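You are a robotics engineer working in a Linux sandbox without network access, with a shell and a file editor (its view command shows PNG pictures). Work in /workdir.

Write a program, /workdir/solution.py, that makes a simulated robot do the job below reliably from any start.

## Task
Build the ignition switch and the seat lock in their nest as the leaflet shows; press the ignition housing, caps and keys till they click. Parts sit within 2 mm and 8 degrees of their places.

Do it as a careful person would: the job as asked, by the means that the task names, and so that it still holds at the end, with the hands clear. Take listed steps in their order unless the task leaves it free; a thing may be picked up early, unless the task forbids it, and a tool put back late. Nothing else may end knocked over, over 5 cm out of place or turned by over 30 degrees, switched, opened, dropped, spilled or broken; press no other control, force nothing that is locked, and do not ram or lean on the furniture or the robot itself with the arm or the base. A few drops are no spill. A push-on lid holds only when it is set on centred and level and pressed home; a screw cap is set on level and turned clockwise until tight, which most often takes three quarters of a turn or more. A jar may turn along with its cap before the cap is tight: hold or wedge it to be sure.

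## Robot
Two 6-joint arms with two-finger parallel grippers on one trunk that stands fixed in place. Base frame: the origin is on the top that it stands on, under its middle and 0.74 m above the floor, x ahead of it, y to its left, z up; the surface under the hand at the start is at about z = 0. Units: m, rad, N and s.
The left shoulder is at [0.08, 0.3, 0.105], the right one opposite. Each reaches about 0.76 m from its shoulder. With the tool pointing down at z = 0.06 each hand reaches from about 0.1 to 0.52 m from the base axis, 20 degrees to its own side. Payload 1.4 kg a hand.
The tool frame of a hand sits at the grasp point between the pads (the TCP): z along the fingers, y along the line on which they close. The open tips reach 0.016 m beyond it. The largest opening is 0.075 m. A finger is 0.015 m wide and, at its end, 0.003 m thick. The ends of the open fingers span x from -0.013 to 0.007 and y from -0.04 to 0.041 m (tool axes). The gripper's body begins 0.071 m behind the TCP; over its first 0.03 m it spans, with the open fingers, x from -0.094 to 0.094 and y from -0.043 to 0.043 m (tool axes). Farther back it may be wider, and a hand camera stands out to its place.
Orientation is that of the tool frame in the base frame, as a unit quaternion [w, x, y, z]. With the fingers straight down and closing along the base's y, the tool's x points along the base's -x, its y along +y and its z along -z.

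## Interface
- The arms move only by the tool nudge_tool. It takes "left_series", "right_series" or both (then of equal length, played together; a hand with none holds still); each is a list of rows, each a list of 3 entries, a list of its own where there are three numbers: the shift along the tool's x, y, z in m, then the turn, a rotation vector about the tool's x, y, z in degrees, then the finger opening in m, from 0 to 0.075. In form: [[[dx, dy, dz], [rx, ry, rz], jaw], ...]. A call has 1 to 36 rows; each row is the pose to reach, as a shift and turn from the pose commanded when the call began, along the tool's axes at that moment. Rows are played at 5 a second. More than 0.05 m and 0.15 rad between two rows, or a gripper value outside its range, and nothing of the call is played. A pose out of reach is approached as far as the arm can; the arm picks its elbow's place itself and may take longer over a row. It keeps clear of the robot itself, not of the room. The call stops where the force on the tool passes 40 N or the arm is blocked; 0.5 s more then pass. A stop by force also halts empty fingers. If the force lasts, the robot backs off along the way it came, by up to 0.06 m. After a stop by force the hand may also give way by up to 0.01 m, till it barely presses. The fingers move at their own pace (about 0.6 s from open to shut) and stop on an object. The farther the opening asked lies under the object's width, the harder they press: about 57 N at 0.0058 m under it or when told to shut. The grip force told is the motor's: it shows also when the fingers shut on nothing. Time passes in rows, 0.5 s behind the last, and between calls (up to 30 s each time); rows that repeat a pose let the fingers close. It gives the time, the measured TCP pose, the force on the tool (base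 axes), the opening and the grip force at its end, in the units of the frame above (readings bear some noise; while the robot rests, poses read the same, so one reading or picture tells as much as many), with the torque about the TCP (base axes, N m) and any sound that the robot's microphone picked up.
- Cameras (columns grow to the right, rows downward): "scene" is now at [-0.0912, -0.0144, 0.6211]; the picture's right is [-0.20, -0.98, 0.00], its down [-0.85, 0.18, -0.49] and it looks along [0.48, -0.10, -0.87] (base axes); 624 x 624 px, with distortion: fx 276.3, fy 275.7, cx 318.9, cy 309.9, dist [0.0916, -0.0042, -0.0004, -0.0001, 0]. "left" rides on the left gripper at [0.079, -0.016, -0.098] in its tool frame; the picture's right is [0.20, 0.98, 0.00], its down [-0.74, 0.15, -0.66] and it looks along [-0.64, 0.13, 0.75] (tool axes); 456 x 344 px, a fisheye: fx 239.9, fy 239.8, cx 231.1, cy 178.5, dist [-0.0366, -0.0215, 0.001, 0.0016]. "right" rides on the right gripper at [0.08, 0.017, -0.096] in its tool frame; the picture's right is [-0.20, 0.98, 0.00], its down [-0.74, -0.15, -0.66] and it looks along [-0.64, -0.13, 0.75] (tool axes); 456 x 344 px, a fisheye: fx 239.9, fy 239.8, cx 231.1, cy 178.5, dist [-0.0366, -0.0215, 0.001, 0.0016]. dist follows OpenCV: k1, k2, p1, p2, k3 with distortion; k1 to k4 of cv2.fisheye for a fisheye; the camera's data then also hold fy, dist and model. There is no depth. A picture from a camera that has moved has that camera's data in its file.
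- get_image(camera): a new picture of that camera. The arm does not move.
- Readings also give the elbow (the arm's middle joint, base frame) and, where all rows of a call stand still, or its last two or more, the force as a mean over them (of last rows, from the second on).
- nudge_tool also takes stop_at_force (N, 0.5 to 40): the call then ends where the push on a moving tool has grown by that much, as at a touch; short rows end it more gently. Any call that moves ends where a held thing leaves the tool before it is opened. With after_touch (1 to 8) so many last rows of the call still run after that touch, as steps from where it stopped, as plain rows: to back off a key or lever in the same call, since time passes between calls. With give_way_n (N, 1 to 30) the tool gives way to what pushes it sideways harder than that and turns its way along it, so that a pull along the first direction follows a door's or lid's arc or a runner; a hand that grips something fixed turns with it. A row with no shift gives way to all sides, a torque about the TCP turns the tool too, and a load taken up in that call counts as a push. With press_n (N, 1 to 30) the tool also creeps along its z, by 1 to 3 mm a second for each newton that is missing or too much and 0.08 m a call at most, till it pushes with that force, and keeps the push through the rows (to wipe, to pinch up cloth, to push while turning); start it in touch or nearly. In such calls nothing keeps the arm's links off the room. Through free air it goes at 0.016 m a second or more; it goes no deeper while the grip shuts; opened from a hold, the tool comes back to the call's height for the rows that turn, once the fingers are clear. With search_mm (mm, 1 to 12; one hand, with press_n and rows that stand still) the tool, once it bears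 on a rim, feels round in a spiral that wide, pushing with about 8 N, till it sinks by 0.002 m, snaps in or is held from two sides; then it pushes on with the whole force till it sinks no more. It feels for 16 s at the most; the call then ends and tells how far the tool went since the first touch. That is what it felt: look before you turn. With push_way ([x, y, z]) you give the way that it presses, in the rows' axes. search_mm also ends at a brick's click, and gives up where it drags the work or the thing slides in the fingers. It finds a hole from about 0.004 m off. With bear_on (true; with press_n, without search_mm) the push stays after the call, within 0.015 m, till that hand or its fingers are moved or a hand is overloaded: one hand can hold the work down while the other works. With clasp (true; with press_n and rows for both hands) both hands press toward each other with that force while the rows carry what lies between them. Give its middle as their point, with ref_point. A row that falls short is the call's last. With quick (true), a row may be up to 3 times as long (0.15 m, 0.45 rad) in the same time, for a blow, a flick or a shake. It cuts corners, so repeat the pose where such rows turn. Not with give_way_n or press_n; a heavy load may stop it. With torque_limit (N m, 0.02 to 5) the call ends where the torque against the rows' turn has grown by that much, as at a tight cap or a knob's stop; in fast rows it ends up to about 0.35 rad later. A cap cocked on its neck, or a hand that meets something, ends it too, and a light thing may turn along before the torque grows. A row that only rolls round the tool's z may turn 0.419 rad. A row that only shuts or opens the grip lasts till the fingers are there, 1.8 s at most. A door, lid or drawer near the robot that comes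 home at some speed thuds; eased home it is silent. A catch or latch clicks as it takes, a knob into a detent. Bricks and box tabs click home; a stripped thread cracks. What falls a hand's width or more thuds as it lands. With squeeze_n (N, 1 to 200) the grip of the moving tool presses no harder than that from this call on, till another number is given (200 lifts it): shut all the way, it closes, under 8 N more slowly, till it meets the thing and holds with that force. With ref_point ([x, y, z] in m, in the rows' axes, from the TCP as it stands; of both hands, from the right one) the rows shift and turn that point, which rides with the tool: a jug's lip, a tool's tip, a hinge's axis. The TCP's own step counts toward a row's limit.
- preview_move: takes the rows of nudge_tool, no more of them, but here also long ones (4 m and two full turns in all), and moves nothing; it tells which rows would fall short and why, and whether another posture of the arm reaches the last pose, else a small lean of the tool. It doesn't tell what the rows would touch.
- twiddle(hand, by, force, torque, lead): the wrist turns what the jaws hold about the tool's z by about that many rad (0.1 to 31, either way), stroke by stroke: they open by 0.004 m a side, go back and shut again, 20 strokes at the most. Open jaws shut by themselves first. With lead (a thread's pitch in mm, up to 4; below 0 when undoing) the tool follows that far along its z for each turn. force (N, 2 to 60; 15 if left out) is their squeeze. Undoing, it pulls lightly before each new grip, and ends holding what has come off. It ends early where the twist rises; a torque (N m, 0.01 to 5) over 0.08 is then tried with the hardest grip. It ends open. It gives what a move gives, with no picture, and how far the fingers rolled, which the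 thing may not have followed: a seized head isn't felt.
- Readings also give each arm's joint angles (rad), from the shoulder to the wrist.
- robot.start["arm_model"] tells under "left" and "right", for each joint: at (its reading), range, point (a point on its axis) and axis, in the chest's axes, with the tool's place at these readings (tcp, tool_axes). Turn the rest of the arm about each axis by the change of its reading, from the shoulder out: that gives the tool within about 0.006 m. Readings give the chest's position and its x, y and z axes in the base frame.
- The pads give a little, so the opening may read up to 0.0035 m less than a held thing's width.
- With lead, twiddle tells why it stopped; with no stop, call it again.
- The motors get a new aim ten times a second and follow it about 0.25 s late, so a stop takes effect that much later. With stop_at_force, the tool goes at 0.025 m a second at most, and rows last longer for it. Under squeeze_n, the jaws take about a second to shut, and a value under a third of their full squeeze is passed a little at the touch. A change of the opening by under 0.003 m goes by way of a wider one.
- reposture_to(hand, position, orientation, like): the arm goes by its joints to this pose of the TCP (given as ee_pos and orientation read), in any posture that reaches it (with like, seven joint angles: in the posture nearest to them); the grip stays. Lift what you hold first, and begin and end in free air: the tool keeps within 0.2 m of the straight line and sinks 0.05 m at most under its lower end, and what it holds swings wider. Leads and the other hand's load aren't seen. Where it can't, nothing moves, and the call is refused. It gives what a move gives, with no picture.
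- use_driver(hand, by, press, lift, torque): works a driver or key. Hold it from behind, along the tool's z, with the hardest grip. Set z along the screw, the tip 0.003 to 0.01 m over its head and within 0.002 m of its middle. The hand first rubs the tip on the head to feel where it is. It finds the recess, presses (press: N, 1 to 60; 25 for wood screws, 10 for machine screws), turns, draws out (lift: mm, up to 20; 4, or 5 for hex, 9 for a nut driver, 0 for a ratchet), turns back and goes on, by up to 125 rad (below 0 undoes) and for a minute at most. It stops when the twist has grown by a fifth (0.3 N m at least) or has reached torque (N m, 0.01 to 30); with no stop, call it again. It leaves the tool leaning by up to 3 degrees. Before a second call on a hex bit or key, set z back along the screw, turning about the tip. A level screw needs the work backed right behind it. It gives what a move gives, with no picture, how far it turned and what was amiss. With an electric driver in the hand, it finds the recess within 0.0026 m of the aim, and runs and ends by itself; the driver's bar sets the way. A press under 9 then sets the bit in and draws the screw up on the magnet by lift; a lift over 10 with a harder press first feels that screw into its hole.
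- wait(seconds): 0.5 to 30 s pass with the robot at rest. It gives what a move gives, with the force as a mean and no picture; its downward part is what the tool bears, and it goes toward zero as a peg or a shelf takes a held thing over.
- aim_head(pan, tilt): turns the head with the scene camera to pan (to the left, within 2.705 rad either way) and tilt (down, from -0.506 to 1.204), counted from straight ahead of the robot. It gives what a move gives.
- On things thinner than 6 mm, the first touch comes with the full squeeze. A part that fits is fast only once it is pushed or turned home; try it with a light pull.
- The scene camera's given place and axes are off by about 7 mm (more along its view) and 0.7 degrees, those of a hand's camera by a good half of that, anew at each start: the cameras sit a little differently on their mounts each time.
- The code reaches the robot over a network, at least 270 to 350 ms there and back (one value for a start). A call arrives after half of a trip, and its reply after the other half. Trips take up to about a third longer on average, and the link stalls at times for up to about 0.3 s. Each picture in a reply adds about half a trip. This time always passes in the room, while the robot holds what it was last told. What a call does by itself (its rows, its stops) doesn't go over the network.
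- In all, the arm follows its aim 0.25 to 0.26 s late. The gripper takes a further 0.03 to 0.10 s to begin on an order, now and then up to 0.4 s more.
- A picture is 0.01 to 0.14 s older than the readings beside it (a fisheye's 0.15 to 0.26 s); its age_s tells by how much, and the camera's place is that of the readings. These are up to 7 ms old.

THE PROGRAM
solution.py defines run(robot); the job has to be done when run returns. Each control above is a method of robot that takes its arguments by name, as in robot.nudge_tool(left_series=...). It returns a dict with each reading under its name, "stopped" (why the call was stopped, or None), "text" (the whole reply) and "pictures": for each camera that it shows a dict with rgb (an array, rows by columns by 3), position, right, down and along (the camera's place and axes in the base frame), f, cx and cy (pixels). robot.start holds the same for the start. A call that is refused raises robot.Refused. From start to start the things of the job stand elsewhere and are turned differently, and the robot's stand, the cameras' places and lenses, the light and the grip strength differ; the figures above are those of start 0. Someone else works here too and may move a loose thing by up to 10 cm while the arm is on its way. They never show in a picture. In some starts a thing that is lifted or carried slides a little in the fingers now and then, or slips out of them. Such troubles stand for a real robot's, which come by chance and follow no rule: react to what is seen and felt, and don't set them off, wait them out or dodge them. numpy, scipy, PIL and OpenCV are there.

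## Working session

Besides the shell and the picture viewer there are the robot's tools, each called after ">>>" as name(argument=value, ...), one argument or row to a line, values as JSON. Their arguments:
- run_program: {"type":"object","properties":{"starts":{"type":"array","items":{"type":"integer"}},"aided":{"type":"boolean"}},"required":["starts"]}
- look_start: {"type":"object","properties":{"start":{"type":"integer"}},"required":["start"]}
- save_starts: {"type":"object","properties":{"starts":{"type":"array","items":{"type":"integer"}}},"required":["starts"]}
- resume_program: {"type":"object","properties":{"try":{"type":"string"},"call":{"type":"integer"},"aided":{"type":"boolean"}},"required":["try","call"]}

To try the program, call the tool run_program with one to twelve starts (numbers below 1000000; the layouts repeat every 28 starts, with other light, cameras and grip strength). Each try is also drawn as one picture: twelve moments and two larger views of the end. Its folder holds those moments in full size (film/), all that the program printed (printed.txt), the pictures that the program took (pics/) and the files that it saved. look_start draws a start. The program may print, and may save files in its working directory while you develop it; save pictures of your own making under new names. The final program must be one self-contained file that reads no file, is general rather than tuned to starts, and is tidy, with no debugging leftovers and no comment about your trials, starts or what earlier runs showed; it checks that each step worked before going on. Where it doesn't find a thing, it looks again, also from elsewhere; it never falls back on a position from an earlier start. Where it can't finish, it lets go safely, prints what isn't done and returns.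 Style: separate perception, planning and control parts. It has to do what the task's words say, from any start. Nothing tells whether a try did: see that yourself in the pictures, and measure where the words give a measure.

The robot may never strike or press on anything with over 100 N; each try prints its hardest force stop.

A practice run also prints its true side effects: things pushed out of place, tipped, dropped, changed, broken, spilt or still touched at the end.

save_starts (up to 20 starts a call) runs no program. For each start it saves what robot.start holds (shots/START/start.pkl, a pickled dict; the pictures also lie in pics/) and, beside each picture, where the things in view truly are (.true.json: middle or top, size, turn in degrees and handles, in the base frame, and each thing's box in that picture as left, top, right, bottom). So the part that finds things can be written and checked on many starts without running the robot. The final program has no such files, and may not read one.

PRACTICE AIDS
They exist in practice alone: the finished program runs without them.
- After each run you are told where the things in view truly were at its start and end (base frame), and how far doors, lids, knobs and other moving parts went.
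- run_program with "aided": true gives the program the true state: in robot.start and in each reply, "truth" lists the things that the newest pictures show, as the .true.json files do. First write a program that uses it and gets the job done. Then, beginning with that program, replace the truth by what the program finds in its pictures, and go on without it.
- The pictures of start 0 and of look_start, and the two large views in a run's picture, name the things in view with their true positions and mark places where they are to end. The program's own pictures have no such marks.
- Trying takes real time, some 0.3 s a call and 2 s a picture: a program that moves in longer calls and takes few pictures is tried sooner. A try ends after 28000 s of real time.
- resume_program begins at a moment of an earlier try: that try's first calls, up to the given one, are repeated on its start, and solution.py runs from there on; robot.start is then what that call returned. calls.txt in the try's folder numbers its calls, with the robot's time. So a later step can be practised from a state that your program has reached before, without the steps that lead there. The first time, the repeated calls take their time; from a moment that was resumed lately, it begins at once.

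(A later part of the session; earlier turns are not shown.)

```bash
cd /workdir; cat src/f_survey.py; sed -n 1,215p src/g_bench.py
```

```text
# ======================================================================== perception: the table from above

class Grid:
    """Square cells on the table round a middle; rows run along x."""

    HALF = np.array([0.5, 0.8])

    def __init__(self, cell, middle=(0, 0)):
        self.cell, self.low = cell, np.array(middle) - self.HALF
        self.size = tuple(np.round(2 * self.HALF / cell).astype(int))

    def place(self, cells):
        return self.low + np.asarray(cells) * self.cell

    def fill(self, image, points, value):
        """Paints the convex outline of some points into an image of the grid."""
        cells = np.clip((points[:, :2] - self.low) / self.cell, -2e4, 2e4)[:, ::-1]
        cv2.fillConvexPoly(image, cv2.convexHull(np.round(cells * 8).astype(np.int32)), value, shift=3)

    def disc(self, radius):
        return cv2.getStructuringElement(cv2.MORPH_ELLIPSE, (2 * round(radius / self.cell) + 1,) * 2)

    def peaks(self, image, apart, least):
        """The places of the image's peaks, the highest first."""
        cells = np.argwhere((image >= cv2.dilate(image, self.disc(apart))) & (image > least))
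        return list(self.place(cells[np.argsort(-image[tuple(cells.T)])]))


class Overview(Grid):
    """A view laid out on a level: its brightness, and its hue (0 for the blue mat, more for warmer things)."""

    def __init__(self, view, level=0.0, middle=(0, 0)):
        super().__init__(2.5 * MM, middle)
        self.view, self.level = view, level
        self.points = np.dstack([self.place(np.moveaxis(np.indices(self.size), 0, 2)), np.full(self.size, level)])
        pixels = view.pixels(self.points)
        light = np.log(sample(blur(view.rgb, 0.6), pixels) + 8) - np.log(view.mat + 8).astype(np.float32)
        self.brightness, self.hue = light.mean(2), light[..., 0] - light[..., 2]
        self.seen = sample(view.valid, pixels) > 0.99
        self.seen &= ~self.behind(view.robot)

    def behind(self, hulls):
        """The cells that the convex pieces cover in the view."""
        eye, covered = self.view.eye, np.zeros(self.size, np.uint8)
        for hull in hulls:
            if hull[:, 2].min() < eye[2]:
                drop = np.maximum(eye[2] - hull[:, 2:], 0.01)
                self.fill(covered, eye + (hull - eye) * (eye[2] - self.level) / drop, 1)
        return covered > 0

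    def has_seen(self, spot):
        """Whether the spot and all round it are in sight."""
        return self.seen[np.linalg.norm(self.points[..., :2] - spot, axis=2) < 25 * MM].all()

    def mat_edges(self):
        """The least and the most x and y of the mat."""
        mat = cv2.morphologyEx((self.seen & (self.hue < 0.07)).astype(np.uint8), cv2.MORPH_OPEN, self.disc(10 * MM))
        _, labels, sizes, _ = cv2.connectedComponentsWithStats(mat)
        mat = np.isin(labels, 1 + np.flatnonzero(sizes[1:, cv2.CC_STAT_AREA] * self.cell ** 2 > 0.01))
        spans = [np.flatnonzero(mat.sum(axis) * self.cell > 0.04)[[0, -1]] for axis in (1, 0)]
        return self.place(np.transpose(spans))

    def crop(self, edges):
        self.seen &= ((self.points[..., :2] > edges[0]) & (self.points[..., :2] < edges[1])).all(2)
        return self

    def cartons(self):
        """Convex pieces that enclose the brown things."""
        count, labels, sizes, _ = cv2.connectedComponentsWithStats((self.seen & (self.hue > 0.55)).astype(np.uint8))
        hulls = []
        for label in range(1, count):
            if sizes[label, cv2.CC_STAT_AREA] * self.cell ** 2 > 0.001:
                outline = self.place(cv2.convexHull(np.argwhere(labels == label))[:, 0])
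                hulls.append(np.vstack([np.insert(outline, 2, z, axis=1) for z in (0, 0.1)]))
        return hulls

    def leaflet(self):
        """The best match for the straight edge on which the white leaflet stands."""
        white = (np.clip((self.hue - 0.15) / 0.08, -1, 1) * self.seen).astype(np.float32)
        offsets = np.dstack(np.mgrid[-110:111, -110:111]) * self.cell
        best = Match(-1, None)
        for yaw in np.arange(-30, 31, 1.5) * DEG:
            ahead, aside = np.moveaxis(offsets @ rotation(Z * yaw)[:2, :2], 2, 0)
            inside = (ahead > 0) & (np.abs(aside) < 0.21)
            kernel = (np.abs(ahead) < 0.025) * (np.abs(aside) < 0.25) * np.where(inside, 1, -1).astype(np.float32)
            _, top, _, where = cv2.minMaxLoc(cv2.filter2D(white, -1, kernel / np.abs(kernel).sum(), borderType=0))
            if top > best.score:
                best = Match(top, shift(*self.place(where[::-1])) @ turn(Z, yaw))
        return best

    def fixture(self, name, known):
        """The best match for a fixture among the cream-coloured things."""
        free = self.seen & ~self.behind(known)
        cream = blur((free & (self.hue > 0.27) & (self.hue < 0.55)).astype(np.float32), 15 * MM / self.cell)
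        matches = [best_match(self.view, SHAPES[name], [shift(*spot) @ turn(Z, yaw * DEG) for yaw in range(-30, 31, 10)],
                              reach=20, across=40) for spot in self.peaks(cream, 60 * MM, 0.25)[:8]]
        return max(matches, key=lambda match: match.score, default=Match(-1, None))

    def odd_spots(self, known):
        """Where something small stands out from the mat, apart from the known things."""
        free = cv2.erode((self.seen & ~self.behind(known)).astype(np.float32), self.disc(7.5 * MM))
        detail = 0
        for image in (self.brightness, 1.5 * self.hue):
            detail += (image - blur(image * free, 4) / (blur(free, 4) + 1e-3)) ** 2
        return self.peaks(np.sqrt(blur(detail * free, 2.5)), 25 * MM, 0.09)


# ======================================================================== perception: the parts

STOCK = {"contact block": 1, "ignition housing": 1, "seat housing": 1, "barrel": 2,
         "black cap": 1, "silver cap": 1, "key": 2}
TURNED = ("barrel", "black cap", "silver cap")      # their outlines do not show how they are turned
ROUND = 24
SYMMETRY = {"contact block": 1, "ignition housing": 2, "seat housing": 1, "barrel": 2,
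            "black cap": ROUND, "silver cap": ROUND, "key": 2}


def spreads(*numbers):
    """Three shifts in millimetres and three turns in degrees."""
    return np.array(numbers) * np.repeat([MM, DEG], 3)


def lowest(shape, pose):
    return apply(pose, shape.corners)[:, 2].min()


def resting(shape, attitude, spot):
    """The pose in which the shape rests on the mat in this attitude, its middle over the spot."""
    pose = attitude @ shift(*-shape.middle)
    return shift(*spot, -lowest(shape, pose)) @ pose


def attitudes(kind, fallen):
    """The ways in which a part may rest: for each, the part at all its headings."""
    shape, count = SHAPES[kind], max(1, 12 // SYMMETRY[kind])
    upright = [turn(Z, k * 30 * DEG) for k in range(count if kind != "barrel" else 1)]
    ways = [upright] if kind != "key" else []
    if fallen:
        rolls = [turn(X, 90 * DEG) @ turn(Z, k * 30 * DEG) for k in range(-1, count + 1)]
        heights = [resting(shape, roll, (0, 0))[2, 3] for roll in rolls]
        stable = [rolls[k] for k in range(1, count + 1) if heights[k] <= min(heights[k - 1], heights[k + 1]) + 1e-5]
        ways += [[turn(Z, k * 20 * DEG) @ roll for k in range(18)] for roll in stable[::1 + len(stable) // 4]]
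        if shape.high[2] < 30 * MM:
            ways.append([pose @ turn(X, np.pi) for pose in upright])
    return ways


def along_ray(view, shape, pose, height=0.0):
    """The pose moved toward the camera or away, till the shape's lowest point is at this height."""
    ray = apply(pose, shape.middle) - view.eye
    return frame(origin=ray * (height - lowest(shape, pose)) / min(ray[2], -1e-3)) @ pose


def set_down(view, shape, pose):
    """The pose brought onto the mat along the line of sight, and levelled if the part stands on an end."""
    if abs(pose[2, 2]) > 0.9:
        pose = twist_about(pose, np.append(np.zeros(3), np.cross(pose[:3, 2], Z) * np.sign(pose[2, 2])))
    return along_ray(view, shape, pose)


def covariance_about(pivot, spread, pose):
    """The covariance, in a pose's own axes, of shifts along the pivot's axes and turns about them."""
    carry = adjoint(inverse(pose) @ pivot)
    return carry * spread ** 2 @ carry.T


def keyway(view, pose):
    """The shift and the turn within a barrel's face that bring its dark slot to where it is seen, or None."""
    cell, top = 0.3 * MM, SHAPES["barrel"].high
    if unit(apply(inverse(pose), view.eye) - top)[2] < 0.3:
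        return None
    x, y = np.mgrid[-30:31, -30:31] * cell
    face = np.log(sample(view.rgb.mean(2), view.pixels(apply(pose, np.dstack([x, y, 0 * x + top[2]])))) + 8)
    x, y = x[12:-12, 12:-12], y[12:-12, 12:-12]
    disc = (np.hypot(x, y) < 5.3 * MM).astype(np.float32)
    best = Match(0.7, None)
    for angle in np.arange(-90, 90, 1.5) * DEG:
        along, across = x * np.cos(angle) + y * np.sin(angle), y * np.cos(angle) - x * np.sin(angle)
        slot = np.clip((np.abs(along) - 4 * MM) / (1.5 * MM), -0.5, 0.5) - 0.5
        slot *= 0.5 - np.clip((np.abs(across) - 1.1 * MM) / (1.5 * MM), -0.5, 0.5)
        scores = cv2.matchTemplate(face, slot.astype(np.float32), cv2.TM_CCOEFF_NORMED, mask=disc)
        _, score, _, where = cv2.minMaxLoc(np.nan_to_num(scores, posinf=0))
        if score > best.score:
            best = Match(score, shift(*(np.array(where[::-1]) - 12) * cell) @ turn(Z, angle))
    return best.pose


def fit_part(view, kind, pose, pivot, spread, hiding, backdrop=(), start=None, across=(40, 80)):
    """The fit of a part that may be shifted along the pivot's axes, and turned about them, by the spread."""
    shape = SHAPES[kind]

    def fit(pose, start, across):
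        covariance = covariance_about(pivot, spread, pose)
        if kind in TURNED:
            covariance[5] = covariance[:, 5] = 0
            covariance[5, 5] = 1e-8
        ray = shape.middle - apply(inverse(pose), view.eye)
        misfit = covariance_about(shift(*shape.middle), spreads(0, 0, 0, 1.5, 1.5, 1), np.eye(4))
        misfit[:3, :3] += np.outer(ray, ray) * 0.012 ** 2
        return fit_pose(view, shape, pose, covariance, hiding, backdrop, start, across, misfit)

    first = fit(pose, start, across)
    slot = keyway(view, first.pose) if kind == "barrel" else None
    return first if slot is None else fit(pose @ frame(slot[:3, :3]), first.pose @ slot, across[-1:])


def best_turned(view, kind, pose, hiding):
    """The pose turned about its own axis till its tab or its ears fit best."""
    shape = SHAPES[kind]
    poses = [pose @ turn(Z, angle * DEG) for angle in range(0, 360 // SYMMETRY[kind], 15)]
    step = max(0.7, view.size_of(Body(shape, pose)) / 50)
    corners = np.vstack([apply(each, shape.corners) for each in poses])
    judge = Fitter(Patch(view, corners, 5 * step, step, hiding))
    return max(poses, key=lambda each: judge.gain(shape, each))


def fit_on_mat(view, kind, pose, hiding, across):
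    """The fit of a part that rests on the mat at about this pose."""
    standing = abs(pose[2, 2]) > 0.9
    spread = spreads(4, 4, 1.5, 0.5, 0.5, 15) if standing else spreads(4, 4, 1.5, 6, 6, 15)

    def fit(pose, across):
        pose = set_down(view, SHAPES[kind], pose)
        return fit_part(view, kind, pose, frame(origin=apply(pose, SHAPES[kind].middle)), spread, hiding, across=across)

    first = fit(pose, across)
    if first.likeness < 0.4 or kind in TURNED or not standing:
        return first
    return fit(best_turned(view, kind, first.pose, hiding), across[-1:])


def classify(view, spot, candidates, hiding):
    """For each kind, how well it matches what lies at a spot on the mat, and in which pose.

    The candidates are pairs of a kind and its attitudes.
    """
    pixel = np.linalg.norm(view.eye - (*spot, 0)) / view.focal[0]
    fits = []
    for kind, way in candidates:
        shape = SHAPES[kind]
        match = best_match(view, shape, [resting(shape, attitude, spot) for attitude in way], 25 * MM / pixel, hiding)
        fits.append((kind, fit_on_mat(view, kind, match.pose, hiding, (30, 60))))
    step = max(0.7, MM / pixel)
    corners = np.vstack([apply(fit.pose, SHAPES[kind].corners) for kind, fit in fits])
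    judge = Fitter(Patch(view, corners, 7 * step, step, hiding))
    matches = {}
    for kind, fit in fits:
        shape = SHAPES[kind]
        painted = best_match(view, shape, [fit.pose], 1.5, hiding, view.size_of(Body(shape, fit.pose)) / max(0.8, step))
        score = 0.4 * fit.likeness + 0.2 * painted.score + 0.4 * judge.gain(shape, fit.pose)
        score += 0.06 * (kind == "silver cap")      # it mirrors the room, which no model shows
        if fit.visible > 0.4 and score > matches.get(kind, Match(-1, None)).score:
            matches[kind] = Match(score, fit.pose)
    return matches


class Part:
    """A loose thing, on the mat or in a fixture, with its match for each kind."""

    def __init__(self, matches, fixture=None):
        self.matches, self.fixture = matches, fixture
        self.kind = max(matches, key=lambda kind: matches[kind].score)

    @property
    def pose(self):
        return self.matches[self.kind].pose

    @pose.setter
    def pose(self, pose):
        self.matches[self.kind] = self.matches[self.kind]._replace(pose=pose)

    @property
    def score(self):
        return self.matches[self.kind].score

    @property
    def body(self):
        return Body(SHAPES[self.kind], self.pose)

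    @property
    def spot(self):
        return apply(self.pose, self.body.shape.middle)[:2]


# ======================================================================== perception: the bench

class Bench:
    """What stands where."""

    KEY_SLOTS = [shift(y=y * MM, z=5.7 * MM) for y in (-21, 21)]
    LEAST_SCORE, SURE_SCORE = 0.42, 0.54

    def __init__(self, calibration):
        self.calibration = calibration
        self.fixtures = {"nest": Body(SHAPES["nest"], np.eye(4))}
        self.landmarks = {"nest": calibration.add_landmark(np.eye(4), np.full(6, 1e-6))}
        self.edges = np.zeros((2, 2))
        self.cartons = []
        self.built, self.parts = [], []
        self.stock = dict(STOCK)
        self.dropped = set()                # kinds that may lie in any attitude
        self.spots, self.blanks = [], []    # odd spots yet to be examined, and those that were no part
        self.last_seen = np.zeros(2)        # where a part last went missing

    # ---- what is known

    def bodies(self, but=None):
        return list(self.fixtures.values()) + self.built + [part.body for part in self.parts if part is not but]

    def near(self, pose, but=None):
        return [body for body in self.bodies(but) if flat_distance(body.pose, pose) < 0.12]

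    def hulls(self, but=None):
        return hulls_of(self.bodies(but)) + self.cartons

    def assigned(self):
        """The parts that best make up what is still to be built in."""
        wanted = [kind for kind, count in self.stock.items() for _ in range(count)]
        scores = np.zeros((len(self.parts), len(wanted)))
        for row, part in zip(scores, self.parts):
```

```bash
cd /workdir; sed -n 216,430p src/g_bench.py
```

```text
            least = max(self.LEAST_SCORE, max(match.score for match in part.matches.values()) - 0.12)
            row[:] = [part.matches[kind].score if kind in part.matches else 0 for kind in wanted]
            row[row < least] = 0
        pairs = [(i, j) for i, j in zip(*linear_sum_assignment(-scores)) if scores[i, j]]
        for i, j in pairs:
            self.parts[i].kind = wanted[j]
        return [self.parts[i] for i, _ in pairs]

    def complete(self):
        """Whether all parts are surely known."""
        return sum(part.score > self.SURE_SCORE for part in self.assigned()) == sum(self.stock.values())

    def next_spot(self, start):
        """The odd spot to go to from here, or None if there is no need; those beside known things come last."""
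        if self.complete():
            self.parts = [part for part in self.parts if part.score > self.SURE_SCORE]
            self.spots.clear()
        outlines = [cv2.convexHull(hull[:, :2].astype(np.float32)) for hull in self.hulls()]

        def remoteness(spot):
            room = -max(cv2.pointPolygonTest(outline, tuple(spot), True) for outline in outlines)
            return np.linalg.norm(spot - start) + (room < 30 * MM) + (spot[0] > 0.22)
        return min(self.spots, key=remoteness, default=None)

    def parts_of(self, kind):
        return [part for part in self.assigned() if part.kind == kind]

    def add_part(self, kind, pose, fixture):
        self.parts.append(Part({kind: Match(1, pose)}, fixture))

    def add_built(self, kind, pose):
        self.built.append(Body(SHAPES[kind], pose))
        self.stock[kind] -= 1

    def expect(self, kind, spot):
        """Notes that a part should have come to rest about here, in whatever attitude."""
        self.dropped.add(kind)
        self.blanks.clear()
        self.spots.append(spot)
        self.last_seen = spot

    def forget(self, part):
        """Leaves it to the next look what there is in a part's place."""
        self.parts.remove(part)
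        self.spots.append(part.spot)
        self.last_seen = part.spot

    def dismiss(self, spot):
        self.spots = [other for other in self.spots if other is not spot]
        self.blanks.append(spot)

    # ---- from the scene camera

    @staticmethod
    def find_fixture(overview, name, known):
        match = overview.fixture(name, known)
        if match.score < 0.5:
            return None
        pose = along_ray(overview.view, SHAPES[name], match.pose)
        pose = fit_pose(overview.view, SHAPES[name], pose, spreads(10, 10, 0.5, 0.1, 0.1, 6), across=(40, 80)).pose
        return shift(*pose[:2, 3]) @ turn(Z, heading(pose[:, 0]))

    @classmethod
    def find_nest(cls, view):
        overview = Overview(view, middle=(0.3, 0))
        leaflet = overview.crop(overview.mat_edges()).leaflet()
        return cls.find_fixture(overview, "nest", hulls_of([Body(SHAPES["leaflet"], leaflet.pose)]))

    def survey(self, view):
        overview = Overview(view)
        edges = overview.mat_edges()
        self.edges = np.array([np.minimum(self.edges[0], edges[0]), np.maximum(self.edges[1], edges[1])])
        leaflet = overview.crop(self.edges).leaflet()
        if leaflet.score > 0.6:
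            self.fixtures["leaflet"] = Body(SHAPES["leaflet"], leaflet.pose)
        self.cartons = overview.cartons()
        if "barrel stand" not in self.fixtures:
            pose = self.find_fixture(overview, "barrel stand", self.hulls())
            if pose is not None:
                self.fixtures["barrel stand"] = Body(SHAPES["barrel stand"], pose)
        if "key holder" not in self.fixtures:
            pose = self.find_fixture(overview, "full key holder", self.hulls())
            if pose is not None:
                self.fixtures["key holder"] = Body(SHAPES["key holder"], pose)
                self.landmarks["key holder"] = self.calibration.add_landmark(pose, spreads(8, 8, 0.3, 0.1, 0.1, 4))
                for slot in self.KEY_SLOTS:
                    self.add_part("key", pose @ slot, "key holder")
        self.spots = [spot for spot in self.spots if not overview.has_seen(spot)]
        self.note_spots(view, np.zeros(2), 1.0)

    # ---- from the hand cameras: things on the mat

    def note_spots(self, view, middle, radius):
        known = [grown(hull, 8 * MM) for hull in self.hulls()]
        for spot in Overview(view, level=10 * MM).crop(self.edges + [[0.035], [-0.035]]).odd_spots(known):
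            apart = [np.linalg.norm(spot - other) for other in self.spots + self.blanks]
            if np.linalg.norm(spot - middle) < radius and min(apart, default=1) > 30 * MM:
                self.spots.append(spot)

    def in_clear_view(self, view, spot):
        room = Body(Shape([Cone(BLACK, 0, 30, 25)]), shift(*spot))
        return (np.linalg.norm(view.eye - room.pose[:3, 3]) < 0.3 and view.shows(room.pose[:3, 3], 50) and
                Patch(view, apply(room.pose, room.shape.corners), 0, 2, view.fingers + self.bodies()).valid.mean() > 0.85)

    def examine(self, view, spot):
        """Settles what lies at a spot; the part, if it is one."""
        candidates = [(kind, way) for kind, count in self.stock.items() if count
                      for way in attitudes(kind, kind in self.dropped)]
        matches = classify(view, spot, candidates, view.fingers + self.bodies()) if candidates else {}
        if max((match.score for match in matches.values()), default=0) < self.LEAST_SCORE:
            self.dismiss(spot)
            return None
        part = Part(matches)
        self.spots = [other for other in self.spots if other is not spot and np.linalg.norm(other - part.spot) > 30 * MM]
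        self.parts.append(part)
        return part

    def look_round(self, view, spot):
        """Examines the odd spots in clear view: all round if a part is missing, else near the spot."""
        self.note_spots(view, spot, 0.1 if self.complete() else 0.16)
        for other in list(self.spots):
            if any(other is left for left in self.spots) and self.in_clear_view(view, other):
                self.examine(view, other)

    def review(self, view, part):
        """Takes a second look at a part, which may have been moved, and round it; the part as it is now."""
        if part.fixture:
            again = part if self.pinpoint(view, part) else None
        else:
            self.forget(part)
            again = self.examine(view, self.spots[-1])
            if again and np.linalg.norm(again.spot - part.spot) < 10 * MM:
                for kind in again.matches.keys() & part.matches.keys():
                    score = 0.6 * again.matches[kind].score + 0.4 * part.matches[kind].score
                    again.matches[kind] = again.matches[kind]._replace(score=score)
        self.look_round(view, part.spot)
        return again

    def pinpoint(self, view, part):
        """Refines a part's pose from close by; forgets the part if it is not there."""
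        kind, others = part.kind, self.near(part.pose, but=part)
        if part.fixture:
            self.sight_fixture(view, part.fixture)
            fit = fit_part(view, kind, part.pose, part.pose, spreads(0.4, 0.4, 0.4, 0.6, 0.6, 3), view.fingers, others)
        else:
            hiding = view.fingers + others
            pose = best_match(view, SHAPES[kind], [part.pose], 8, hiding, across=60).pose
            fit = fit_on_mat(view, kind, pose, hiding, (40, 80))
        if fit.likeness < 0.35:
            self.forget(part)
            return False
        if part.fixture != "key holder":
            part.pose = fit.pose
        return True

    # ---- from the hand cameras: the calibration

    def sight_fingers(self, view):
        """Learns how the camera sits on the hand, from the wide open fingers."""
        view = copy(view)
        view.pose, view.valid = self.calibration.mount(view.stance.hand), view.valid.copy()
        view.valid[215:] = 0
        shape = finger_shape(view.opening)
        start = best_match(view, shape, [np.eye(4)], 15, across=80).pose
        fit = fit_pose(view, shape, np.eye(4), spreads(4, 4, 4, 0.3, 0.3, 0.3), start=start, across=(60, 130, 260))
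        if fit.likeness > 0.45:
            covariance = 4 * np.linalg.inv(fit.information + 1e3 * np.eye(6)) + np.diag(spreads(.3, .3, .3, .2, .2, .2) ** 2)
            self.calibration.add_sighting(view.stance, None, inverse(view.pose) @ fit.pose, covariance)

    def sight_fixture(self, view, name, hiding=()):
        """Sharpens the calibration, and with it the view's pose, by a fixture; whether it was made out."""
        (shape, pose), number = self.fixtures[name], self.landmarks[name]
        self.calibration.place(view)
        doubt = self.calibration.doubt(view.stance, number)
        hiding = [*view.fingers, *hiding, *(body for body in self.near(pose) if body.shape is not shape)]
        start, across = None, (80, 160)
        if np.diag(doubt)[:3].max() > (1.5 * MM) ** 2:
            start = best_match(view, shape, [pose @ turn(Z, yaw * DEG) for yaw in (-4, 0, 4)], 45, hiding, across=50).pose
            across = (40, 80, 160)
        spread = 9 * doubt + np.diag(spreads(1, 1, 1, 0.6, 0.6, 0.6) ** 2)
        fit = fit_pose(view, shape, pose, spread, hiding, start=start, across=across)
        if fit.likeness < 0.55:
            return False
        covariance = 4 * np.linalg.inv(fit.information + 100 * np.eye(6)) + np.diag(spreads(.05, .05, .05, .03, .03, .03) ** 2)
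        self.calibration.add_sighting(view.stance, number, inverse(view.pose) @ fit.pose, covariance)
        self.calibration.place(view)
        self.fixtures[name] = Body(shape, self.calibration.landmark(number))
        for part in self.parts:
            if part.fixture == name:
                part.pose = self.fixtures[name].pose @ inverse(pose) @ part.pose
        return True

    # ---- from the hand cameras: a part on its way

    def in_hand(self, view, load):
        """The load as it is now seen to sit in the hand: much as it was taken, unless it has slid."""
        kind, taken, pads = load.kind, view.tool @ load.taken, view.tool @ shift(z=12 * MM)
        fit = partial(fit_part, view, kind, taken, pads, hiding=view.fingers, backdrop=self.near(taken))
        steady = fit(spreads(2, 0.6, 1.2, 0.7, 2, 6), start=view.tool @ load.held)
        tipped = [pads @ turn(Y, angle * DEG) @ inverse(pads) @ steady.pose for angle in (-7, 0, 7)]
        start = best_match(view, SHAPES[kind], tipped, 14, view.fingers, across=40).pose
        slid = fit(spreads(4, 0.6, 4, 1, 7, 6), start=start)
        if slid.likeness > steady.likeness + 0.08:
            return load._replace(taken=inverse(view.tool) @ slid.pose, held=inverse(view.tool) @ slid.pose)
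        return load._replace(held=inverse(view.tool) @ steady.pose)

    def in_nest(self, view, kind, pose):
        """The fit of a part that was let go at this pose in the nest."""
        shape = SHAPES[kind]
        self.sight_fixture(view, "nest", [Body(shape, pose)])
        return fit_part(view, kind, pose, pose, spreads(0.4, 0.4, 2.5, 1, 1, 8), view.fingers, self.near(pose))
```

```bash
cd /workdir; cat src/h_planning.py
```

```text
# ======================================================================== planning: the job

# A part is free of what it goes into when it is depth above its home.
Step = namedtuple("Step", "name kind home depth clicks")
IGNITION, SEAT = 32 * MM, -42 * MM
STEPS = [
    Step("contact block", "contact block", shift(0, IGNITION, 6 * MM), 6 * MM, False),
    Step("ignition housing", "ignition housing", shift(0, IGNITION, 20 * MM), 11 * MM, True),
    Step("seat lock housing", "seat housing", shift(0, SEAT, 6 * MM), 6 * MM, False),
    Step("ignition barrel", "barrel", shift(0, IGNITION, 23 * MM), 26 * MM, False),
    Step("seat lock barrel", "barrel", shift(0, SEAT, 9 * MM), 26 * MM, False),
    Step("black cap", "black cap", shift(0, IGNITION, 43 * MM), 12 * MM, True),
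    Step("silver cap", "silver cap", shift(0, SEAT, 30 * MM), 11 * MM, True),
    Step("ignition key", "key", shift(0, IGNITION, 30 * MM), 28 * MM, True),
    Step("seat lock key", "key", shift(0, SEAT, 16 * MM), 28 * MM, True),
]

HOVER = 45 * MM     # the hand comes down on a part, and leaves it, from this height
SLACK = 12 * MM     # the fingers then stand so much wider than the part


def downward(point, azimuth, lean):
    """A tool pose that points down at the point, leaning so that it looks along the azimuth."""
    return frame(origin=point) @ turn(Z, azimuth) @ turn(Y, np.pi - lean)


# ======================================================================== planning: grips

# The pads close on a part over this width, in these directions (degrees), round a point (x, 0, z) of it.
Hold = namedtuple("Hold", "width azimuths x z")
ALL_ROUND = range(0, 360, 15)
HOLDS = {
    "contact block": [Hold(39, (90, 270), -4.5, 11.5), Hold(30, ALL_ROUND, 0, 11.5)],
    "ignition housing": [Hold(28, ALL_ROUND, 0, 13.5)],
    "seat housing": [Hold(22, ALL_ROUND, 0, 19)],
    "barrel": [Hold(15, ALL_ROUND, 0, 29)],
    "black cap": [Hold(28, ALL_ROUND, 0, 9)],
    "silver cap": [Hold(24, ALL_ROUND, 0, 9)],
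    "key": [Hold(6, (0, 180), 0, 40), Hold(22, (90, 270), 0, 41)],
}

# Tool poses in the part's frame, each with a cost.
Grips = namedtuple("Grips", "width poses costs")


@cache
def finger_points(opening):
    """Points on the fingers' ends, and on their shanks."""
    solids = finger_shape(opening).solids
    return (np.vstack([solid.skin(4 * MM) for solid in solids[2::3]]),
            np.vstack([solid.skin(10 * MM) for solid in solids[0::3] + solids[1::3]]))


@cache
def grips_for(kind, upright):
    """All ways to hold a part; a fallen one is also taken from the side, and with the very tips."""
    leans = range(-40, 41, 10) if upright else (*range(-60, 61, 10), -140, -130, -90, 90, 130, 140, 180)
    found = []
    for hold in HOLDS[kind]:
        width, poses, costs = hold.width * MM, [], []
        tips = finger_points(width + 1.5 * MM)[0]
        for azimuth, lean, overlap in product(hold.azimuths, leans, (4,) if upright else (4, 2, 0, -2)):
            pose = downward(np.array([hold.x, 0, hold.z]) * MM, azimuth * DEG, lean * DEG) @ shift(-MM, 0, (overlap - 16) * MM)
            if not SHAPES[kind].contains(apply(pose @ shift(z=1.5 * MM), tips)).any():
                poses.append(pose)
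                costs.append(0.2 * (4 - overlap) + 0.5 * (hold is not HOLDS[kind][0]))
        found.append(Grips(width, np.array(poses), np.array(costs)))
    return found


# A part in a hand: the width between the pads, and its pose in the tool's frame, as taken and as last seen.
Load = namedtuple("Load", "arm kind width taken held")


# ======================================================================== planning: room to move

class Terrain(Grid):
    """The height of whatever stands at a place or near it."""

    MARGINS = (2, 6, 12, 24)    # in cells

    def __init__(self, hulls, edges):
        super().__init__(MM)
        height = np.ones(self.size, np.float32)
        self.fill(height, np.array(list(product((-1, edges[1, 0]), edges[:, 1]))), 0)
        for hull in sorted(hulls, key=lambda hull: hull[:, 2].max()):
            self.fill(height, hull, hull[:, 2].max())
        self.heights = {}
        for before, margin in zip((0, *self.MARGINS), self.MARGINS):
            self.heights[margin] = height = cv2.dilate(height, self.disc(2 * MM), iterations=(margin - before) // 2)

    def room(self, poses, points, margin, floor=0.0):
        """For each pose, by how much the points clear all that lies within the margin below them."""
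        rooms = [np.zeros(0)]
        for first in range(0, len(poses), 200):
            some = poses[first:first + 200].astype(np.float32)
            world = some[:, :3, :3] @ points.T.astype(np.float32) + some[:, :3, 3:]
            rows, columns = (np.clip((world[:, k] - self.low[k]) / self.cell + 0.5, 0, self.size[k] - 1).astype(int)
                             for k in range(2))
            rooms.append((world[:, 2] - np.maximum(self.heights[margin][rows, columns], floor)).min(1))
        return np.concatenate(rooms)


class Planner:
    """Weighs poses and ways for the tools among the things on the bench."""

    BODY = np.vstack([solid.skin(18 * MM) for solid in SHAPES["gripper"].solids])

    def __init__(self, bench, arms, shunned=(), but=None):
        self.bench, self.arms, self.shunned = bench, arms, shunned
        self.hulls = bench.hulls(but) + mounting(bench.calibration)
        self.terrains = {}

    def terrain(self, arm):
        """What an arm has to keep clear of while the other one rests."""
        if arm not in self.terrains:
            others = [hull for other in self.arms if other is not arm for hull in other.hulls(other.rest)]
            low = [hull for hull in others if hull[:, 2].min() < 0.22]
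            self.terrains[arm] = Terrain(self.hulls + low, self.bench.edges)
        return self.terrains[arm]

    @staticmethod
    def strain(arm, poses, margin=0.05):
        """The joint angles for tool poses, and how awkward they are; endlessly so out of reach."""
        joints = arm.calibration.joints_for(poses, arm.stance)
        leeway = np.minimum(joints - arm.chain.low, arm.chain.high - joints).min(-1)
        elbow, roll = joints[..., 2], joints[..., 5]
        strain = 0.15 * roll ** 2 + np.maximum(0.9 - elbow, 0) + 3 * np.maximum(0.2 - leeway, 0)
        folded = np.flatnonzero((elbow > 1.9) & (leeway > margin))
        clearance = arm.chain.clearance(joints[folded])
        strain[folded] += np.where(clearance < 50 * MM, np.inf, 1.0 * (clearance < 70 * MM))
        return joints, np.where((leeway > margin) & (elbow > 0.42), strain, np.inf)

    def effort(self, arm, poses, width, lift=HOVER, travel=0.0):
        """The cost of coming down to each tool pose with the fingers round a width; endless where that cannot be."""
        joints, cost = self.strain(arm, poses)
        cost = np.where(np.isfinite(self.strain(arm, shift(z=lift) @ poses, 0.02)[1]), cost, np.inf)
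        cost += 3 * np.abs(1 + poses[:, 2, 2]) ** 0.75 + 20 * poses[:, 2, 1] ** 2
        able = np.flatnonzero(np.isfinite(cost))
        cost[able] += travel * np.minimum(np.linalg.norm(joints[able] - arm.stance.joints, axis=1), 0.5)
        for pose in self.shunned:
            unlike = ((poses[able] - pose)[:, :3] / (0.5, 0.5, 0.5, 0.03)) ** 2
            cost[able] += 2 * np.exp(-unlike.sum((1, 2)))
        tips, shanks = finger_points(width + SLACK)
        tips = np.vstack([tips, finger_points(width)[0]])
        for points, margin, least, price in ((tips, 2, 0.5 * MM, np.inf), (shanks, 6, 3 * MM, np.inf),
                                             (self.BODY, 12, 4 * MM, np.inf), (tips, 6, 0.5 * MM, 0.5),
                                             (self.BODY, 24, 10 * MM, 1)):
            able = np.flatnonzero(np.isfinite(cost))
            cost[able[self.terrain(arm).room(poses[able], points, margin) < least]] += price
        return cost

    def first_possible(self, arm, poses):
        """The first of the poses that the open hand can take, or None."""
        cost = self.effort(arm, np.array(poses), WIDE_OPEN - SLACK, lift=0)
        return next((pose for pose, price in zip(poses, cost) if np.isfinite(price)), None)

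    def rest_pose(self, arm):
        """Drawn in, and turned as far outward as there is room."""
        side = 1 if arm.hand == "left" else -1
        poses = [shift(*arm.foot[:2]) @ turn(Z, side * angle * DEG) @ downward((radius, 0, 0.12), 0, 0)
                 for angle in range(50, -31, -10) for radius in (0.2, 0.22)]
        roomy = self.terrain(arm).room(np.array(poses), self.BODY, 24) > 0
        return self.first_possible(arm, [pose for pose, fine in zip(poses, roomy) if fine] + poses)

    def calibration_poses(self, arm):
        """Poses that show the nest with all of the arm's joints at various angles."""
        outward = turn(Z, heading(-arm.foot))
        for azimuth, height, lean, tip in ((0, 110, 8, 0), (40, 85, 0, 5), (-40, 85, 0, -5), (0, 70, -5, 0), (0, 90, 20, 0)):
            pose = self.first_possible(arm, [
                outward @ downward(np.array([ahead, 0, height]) * MM, azimuth * DEG, lean * DEG) @ turn(X, tip * DEG)
                for ahead in range(20, -130, -10)])
            if pose is not None:
                yield pose

    def viewpoint(self, spot):
        """The arm and the pose from which a hand camera best shows a spot, or None."""
        poses = np.array([downward((*spot, 0), azimuth * DEG, lean * DEG) @ shift(x=aside, z=-back)
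                          for azimuth in ALL_ROUND for lean in range(-10, 41, 10)
                          for aside, back in ((0.03, 0.075), (0.04, 0.1), (0.09, 0.11))])
        best = None
        for arm in self.arms:
            eyes = (poses @ arm.calibration.mount(arm.hand))[:, :3, 3]
            cost = self.effort(arm, poses, WIDE_OPEN - SLACK, lift=0, travel=0.5)
            cost[self.terrain(arm).room(poses, finger_points(WIDE_OPEN)[0], 24, 35 * MM) < 10 * MM] = np.inf
            sights = np.tile(np.eye(4), (len(poses), 1, 1))
            sights[:, :3, 2], sights[:, :2, 3] = eyes - (*spot, 0), spot
            cost += 2 * (self.terrain(arm).room(sights, np.outer(np.linspace(0.1, 0.7, 20), Z), 12) < 0)
            cost += 15 * np.linalg.norm(sights[:, :3, 2], axis=1)
            if cost.min() < (best[0] if best else np.inf):
                best = cost.min(), arm, poses[cost.argmin()]
        return best and best[1:]

    def raised(self, arm, pose, height):
        """Joint angles for the pose raised to at least this height, leaning outward if it has to."""
        point = np.append(pose[:2, 3], max(height, pose[2, 3]))
        axis = unit(np.cross(point - arm.foot, Z))
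        poses = np.array([frame(rotation(axis * lean * DEG) @ pose[:3, :3], point) for lean in range(0, 40, 4)])
        joints, strain = self.strain(arm, poses, 0.01)
        return [angles for angles, price in zip(joints, strain) if np.isfinite(price)][:1]

    def risk(self, arm, waypoints, low):
        """How close the hand comes to things between the waypoints; low are the points of its fingers and its load."""
        room = partial(self.terrain(arm).room, arm.poses_at(arm.rows(waypoints, 0.5)))
        return sum(price * ((room(low, margin, 35 * MM) < over) | (room(self.BODY, margin) < over)).sum()
                   for margin, over, price in ((2, 3 * MM, 100), (12, 8 * MM, 10), (24, 15 * MM, 1)))

    def path(self, arm, goal, opening, load=None):
        """Rows of joint angles to a tool pose: up, across with room to spare, and down.  None if all ways are barred."""
        start, here, end = arm.pose, arm.stance.joints, arm.joints_for(goal)
        if flat_distance(start, goal) < 15 * MM and np.linalg.norm(end - here) < 0.3:
            return arm.rows([here, end])
        low = np.vstack([*finger_points(round(opening, 3)), *([apply(load.held, SHAPES[load.kind].corners)] if load else [])])
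        sidesteps = [shift(*rotation(Z * angle * DEG) @ X * 0.07) @ pose for pose in (start, goal) for angle in range(0, 360, 45)]
        least, best = 300, None
        for via, height in [*product([None], (0.07, 0.09, 0.11, 0.13, 0.16)), *product(sidesteps, (0.11, 0.15))]:
            if least < (1 if via is None else 30):
                break
            across = (self.raised(arm, start, height) or [here]) + ([] if via is None else self.raised(arm, via, height))
            across += self.raised(arm, goal, height) or [end]
            risk = self.risk(arm, across, low)
            if risk < least:
                least, best = risk, arm.rows([here, *across, end])
        return best


# ======================================================================== planning: a part's way home

# Where a part may be let go: in the nest, or on the mat for a new grip.
Place = namedtuple("Place", "pose depth in_nest cost")
Move = namedtuple("Move", "cost arm grips index place")


class Route:
    """Chooses the arm, the grip and the place for a part; by way of the mat if no grip does for both ends."""

    REGRIP = 4      # the cost of letting a part go and taking it anew

    def __init__(self, planner, step):
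        self.planner, self.step = planner, step

    def homes(self):
        """A barrel drops the last bit by itself, and can be turned in its bore with a second grip."""
        _, kind, home, depth, _ = self.step
        if kind != "barrel":
            return [Place(home @ turn(Z, angle), depth, True, 0) for angle in np.arange(SYMMETRY[kind]) * 2 * np.pi / SYMMETRY[kind]]
        return [Place(shift(z=short * MM) @ home @ turn(Z, angle * DEG), depth - short * MM, True,
                      0.1 * short + self.REGRIP * (angle % 180 > 0)) for short in (3, 7, 11, 15) for angle in ALL_ROUND]

    def stopovers(self, pose):
        """Free places on the mat, for the part as it lies or, if it can stand, turned toward upright."""
        shape, tilt = SHAPES[self.step.kind], tilt_of(pose)
        axis = unit(np.cross(pose[:3, 2], Z)) if abs(pose[2, 2]) < 0.9 else pose[:3, 1]
        turns = [0]
        if self.step.kind in ("barrel", "key"):
            turns = turns if tilt > 45 * DEG else []
        elif tilt > 45 * DEG:
            turns = [0, 70 * DEG, 80 * DEG, 90 * DEG]
        spots = [np.array(spot) for spot in product(np.arange(-0.2, 0.16, 0.05), np.arange(-0.35, 0.36, 0.05))]
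        ground = Terrain(self.planner.hulls, self.planner.bench.edges)
        ring = Cone(None, 0, 1, 35).corners
        spots = [spot for spot, room in zip(spots, ground.room(np.array([shift(*spot) for spot in spots]), ring, 24)) if room >= 0]
        chance = np.random.default_rng(0)
        return [Place(resting(shape, turn(Z, chance.uniform(0, 2 * np.pi)) @ turn(axis, angle) @ frame(pose[:3, :3]), spot),
                      0, False, self.REGRIP + 0.3 * abs(wrap(angle, np.pi / 2)) / (10 * DEG))
                for spot in spots for angle in turns for _ in range(4 // len(turns))]

    def takes(self, pose, travel=0.0):
        """The cost of each grip on a part at this pose, for each arm."""
        for arm, grips in product(self.planner.arms, grips_for(self.step.kind, tilt_of(pose) < 25 * DEG)):
            tools, costs = pose @ grips.poses, np.full(len(grips.poses), np.inf)
            fair = (tools[:, 2, 2] < -0.6) & (np.abs(tools[:, 2, 1]) < 0.2)
            costs[fair] = grips.costs[fair] + self.planner.effort(arm, tools[fair], grips.width, travel=travel)
            yield arm, grips._replace(costs=costs)

    def cheapest(self, takes, places, best=Move(np.inf, *[None] * 4)):
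        for place in sorted(places, key=lambda place: place.cost):
            for arm, grips in takes:
                hopeful = np.flatnonzero(grips.costs + place.cost < best.cost)
                if not len(hopeful):
                    continue
                tools = place.pose @ grips.poses[hopeful]
                lift = place.depth + 14 * MM
                costs = grips.costs[hopeful] + place.cost + self.planner.effort(arm, tools, grips.width, lift)
                if costs.min() < best.cost and not place.in_nest:
                    costs += self.onward(place.pose)
                if costs.min() < best.cost:
                    best = Move(costs.min(), arm, grips, hopeful[costs.argmin()], place)
        return best

    def onward(self, pose):
        """What it costs to bring a part home from where it settles when it is let go at this pose."""
        shape, tilt = SHAPES[self.step.kind], tilt_of(pose)
        if self.step.kind not in ("barrel", "key"):
            settling = turn(unit(np.cross(pose[:3, 2], Z)), wrap(tilt, np.pi / 2))
            pose = resting(shape, settling @ frame(pose[:3, :3]), apply(pose, shape.middle)[:2])
        takes = list(self.takes(pose))
        least = min(grips.costs.min() for _, grips in takes)
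        return self.cheapest(takes, self.homes(), Move(least + 3 * self.REGRIP + 4 * tilt, *[None] * 4)).cost

    def best(self, takes, pose):
        move = self.cheapest(takes, self.homes())
        if move.cost > 2 * self.REGRIP and any(np.isfinite(grips.costs).any() for _, grips in takes):
            move = self.cheapest(takes, self.stopovers(pose), move)
        return move

    def pick(self, part):
        return self.best(list(self.takes(part.pose, travel=1.0)), part.pose)

    def put(self, load):
        grips = Grips(load.width, inverse(load.held)[None], np.zeros(1))
        return self.best([(load.arm, grips)], load.arm.pose @ load.held).place
```

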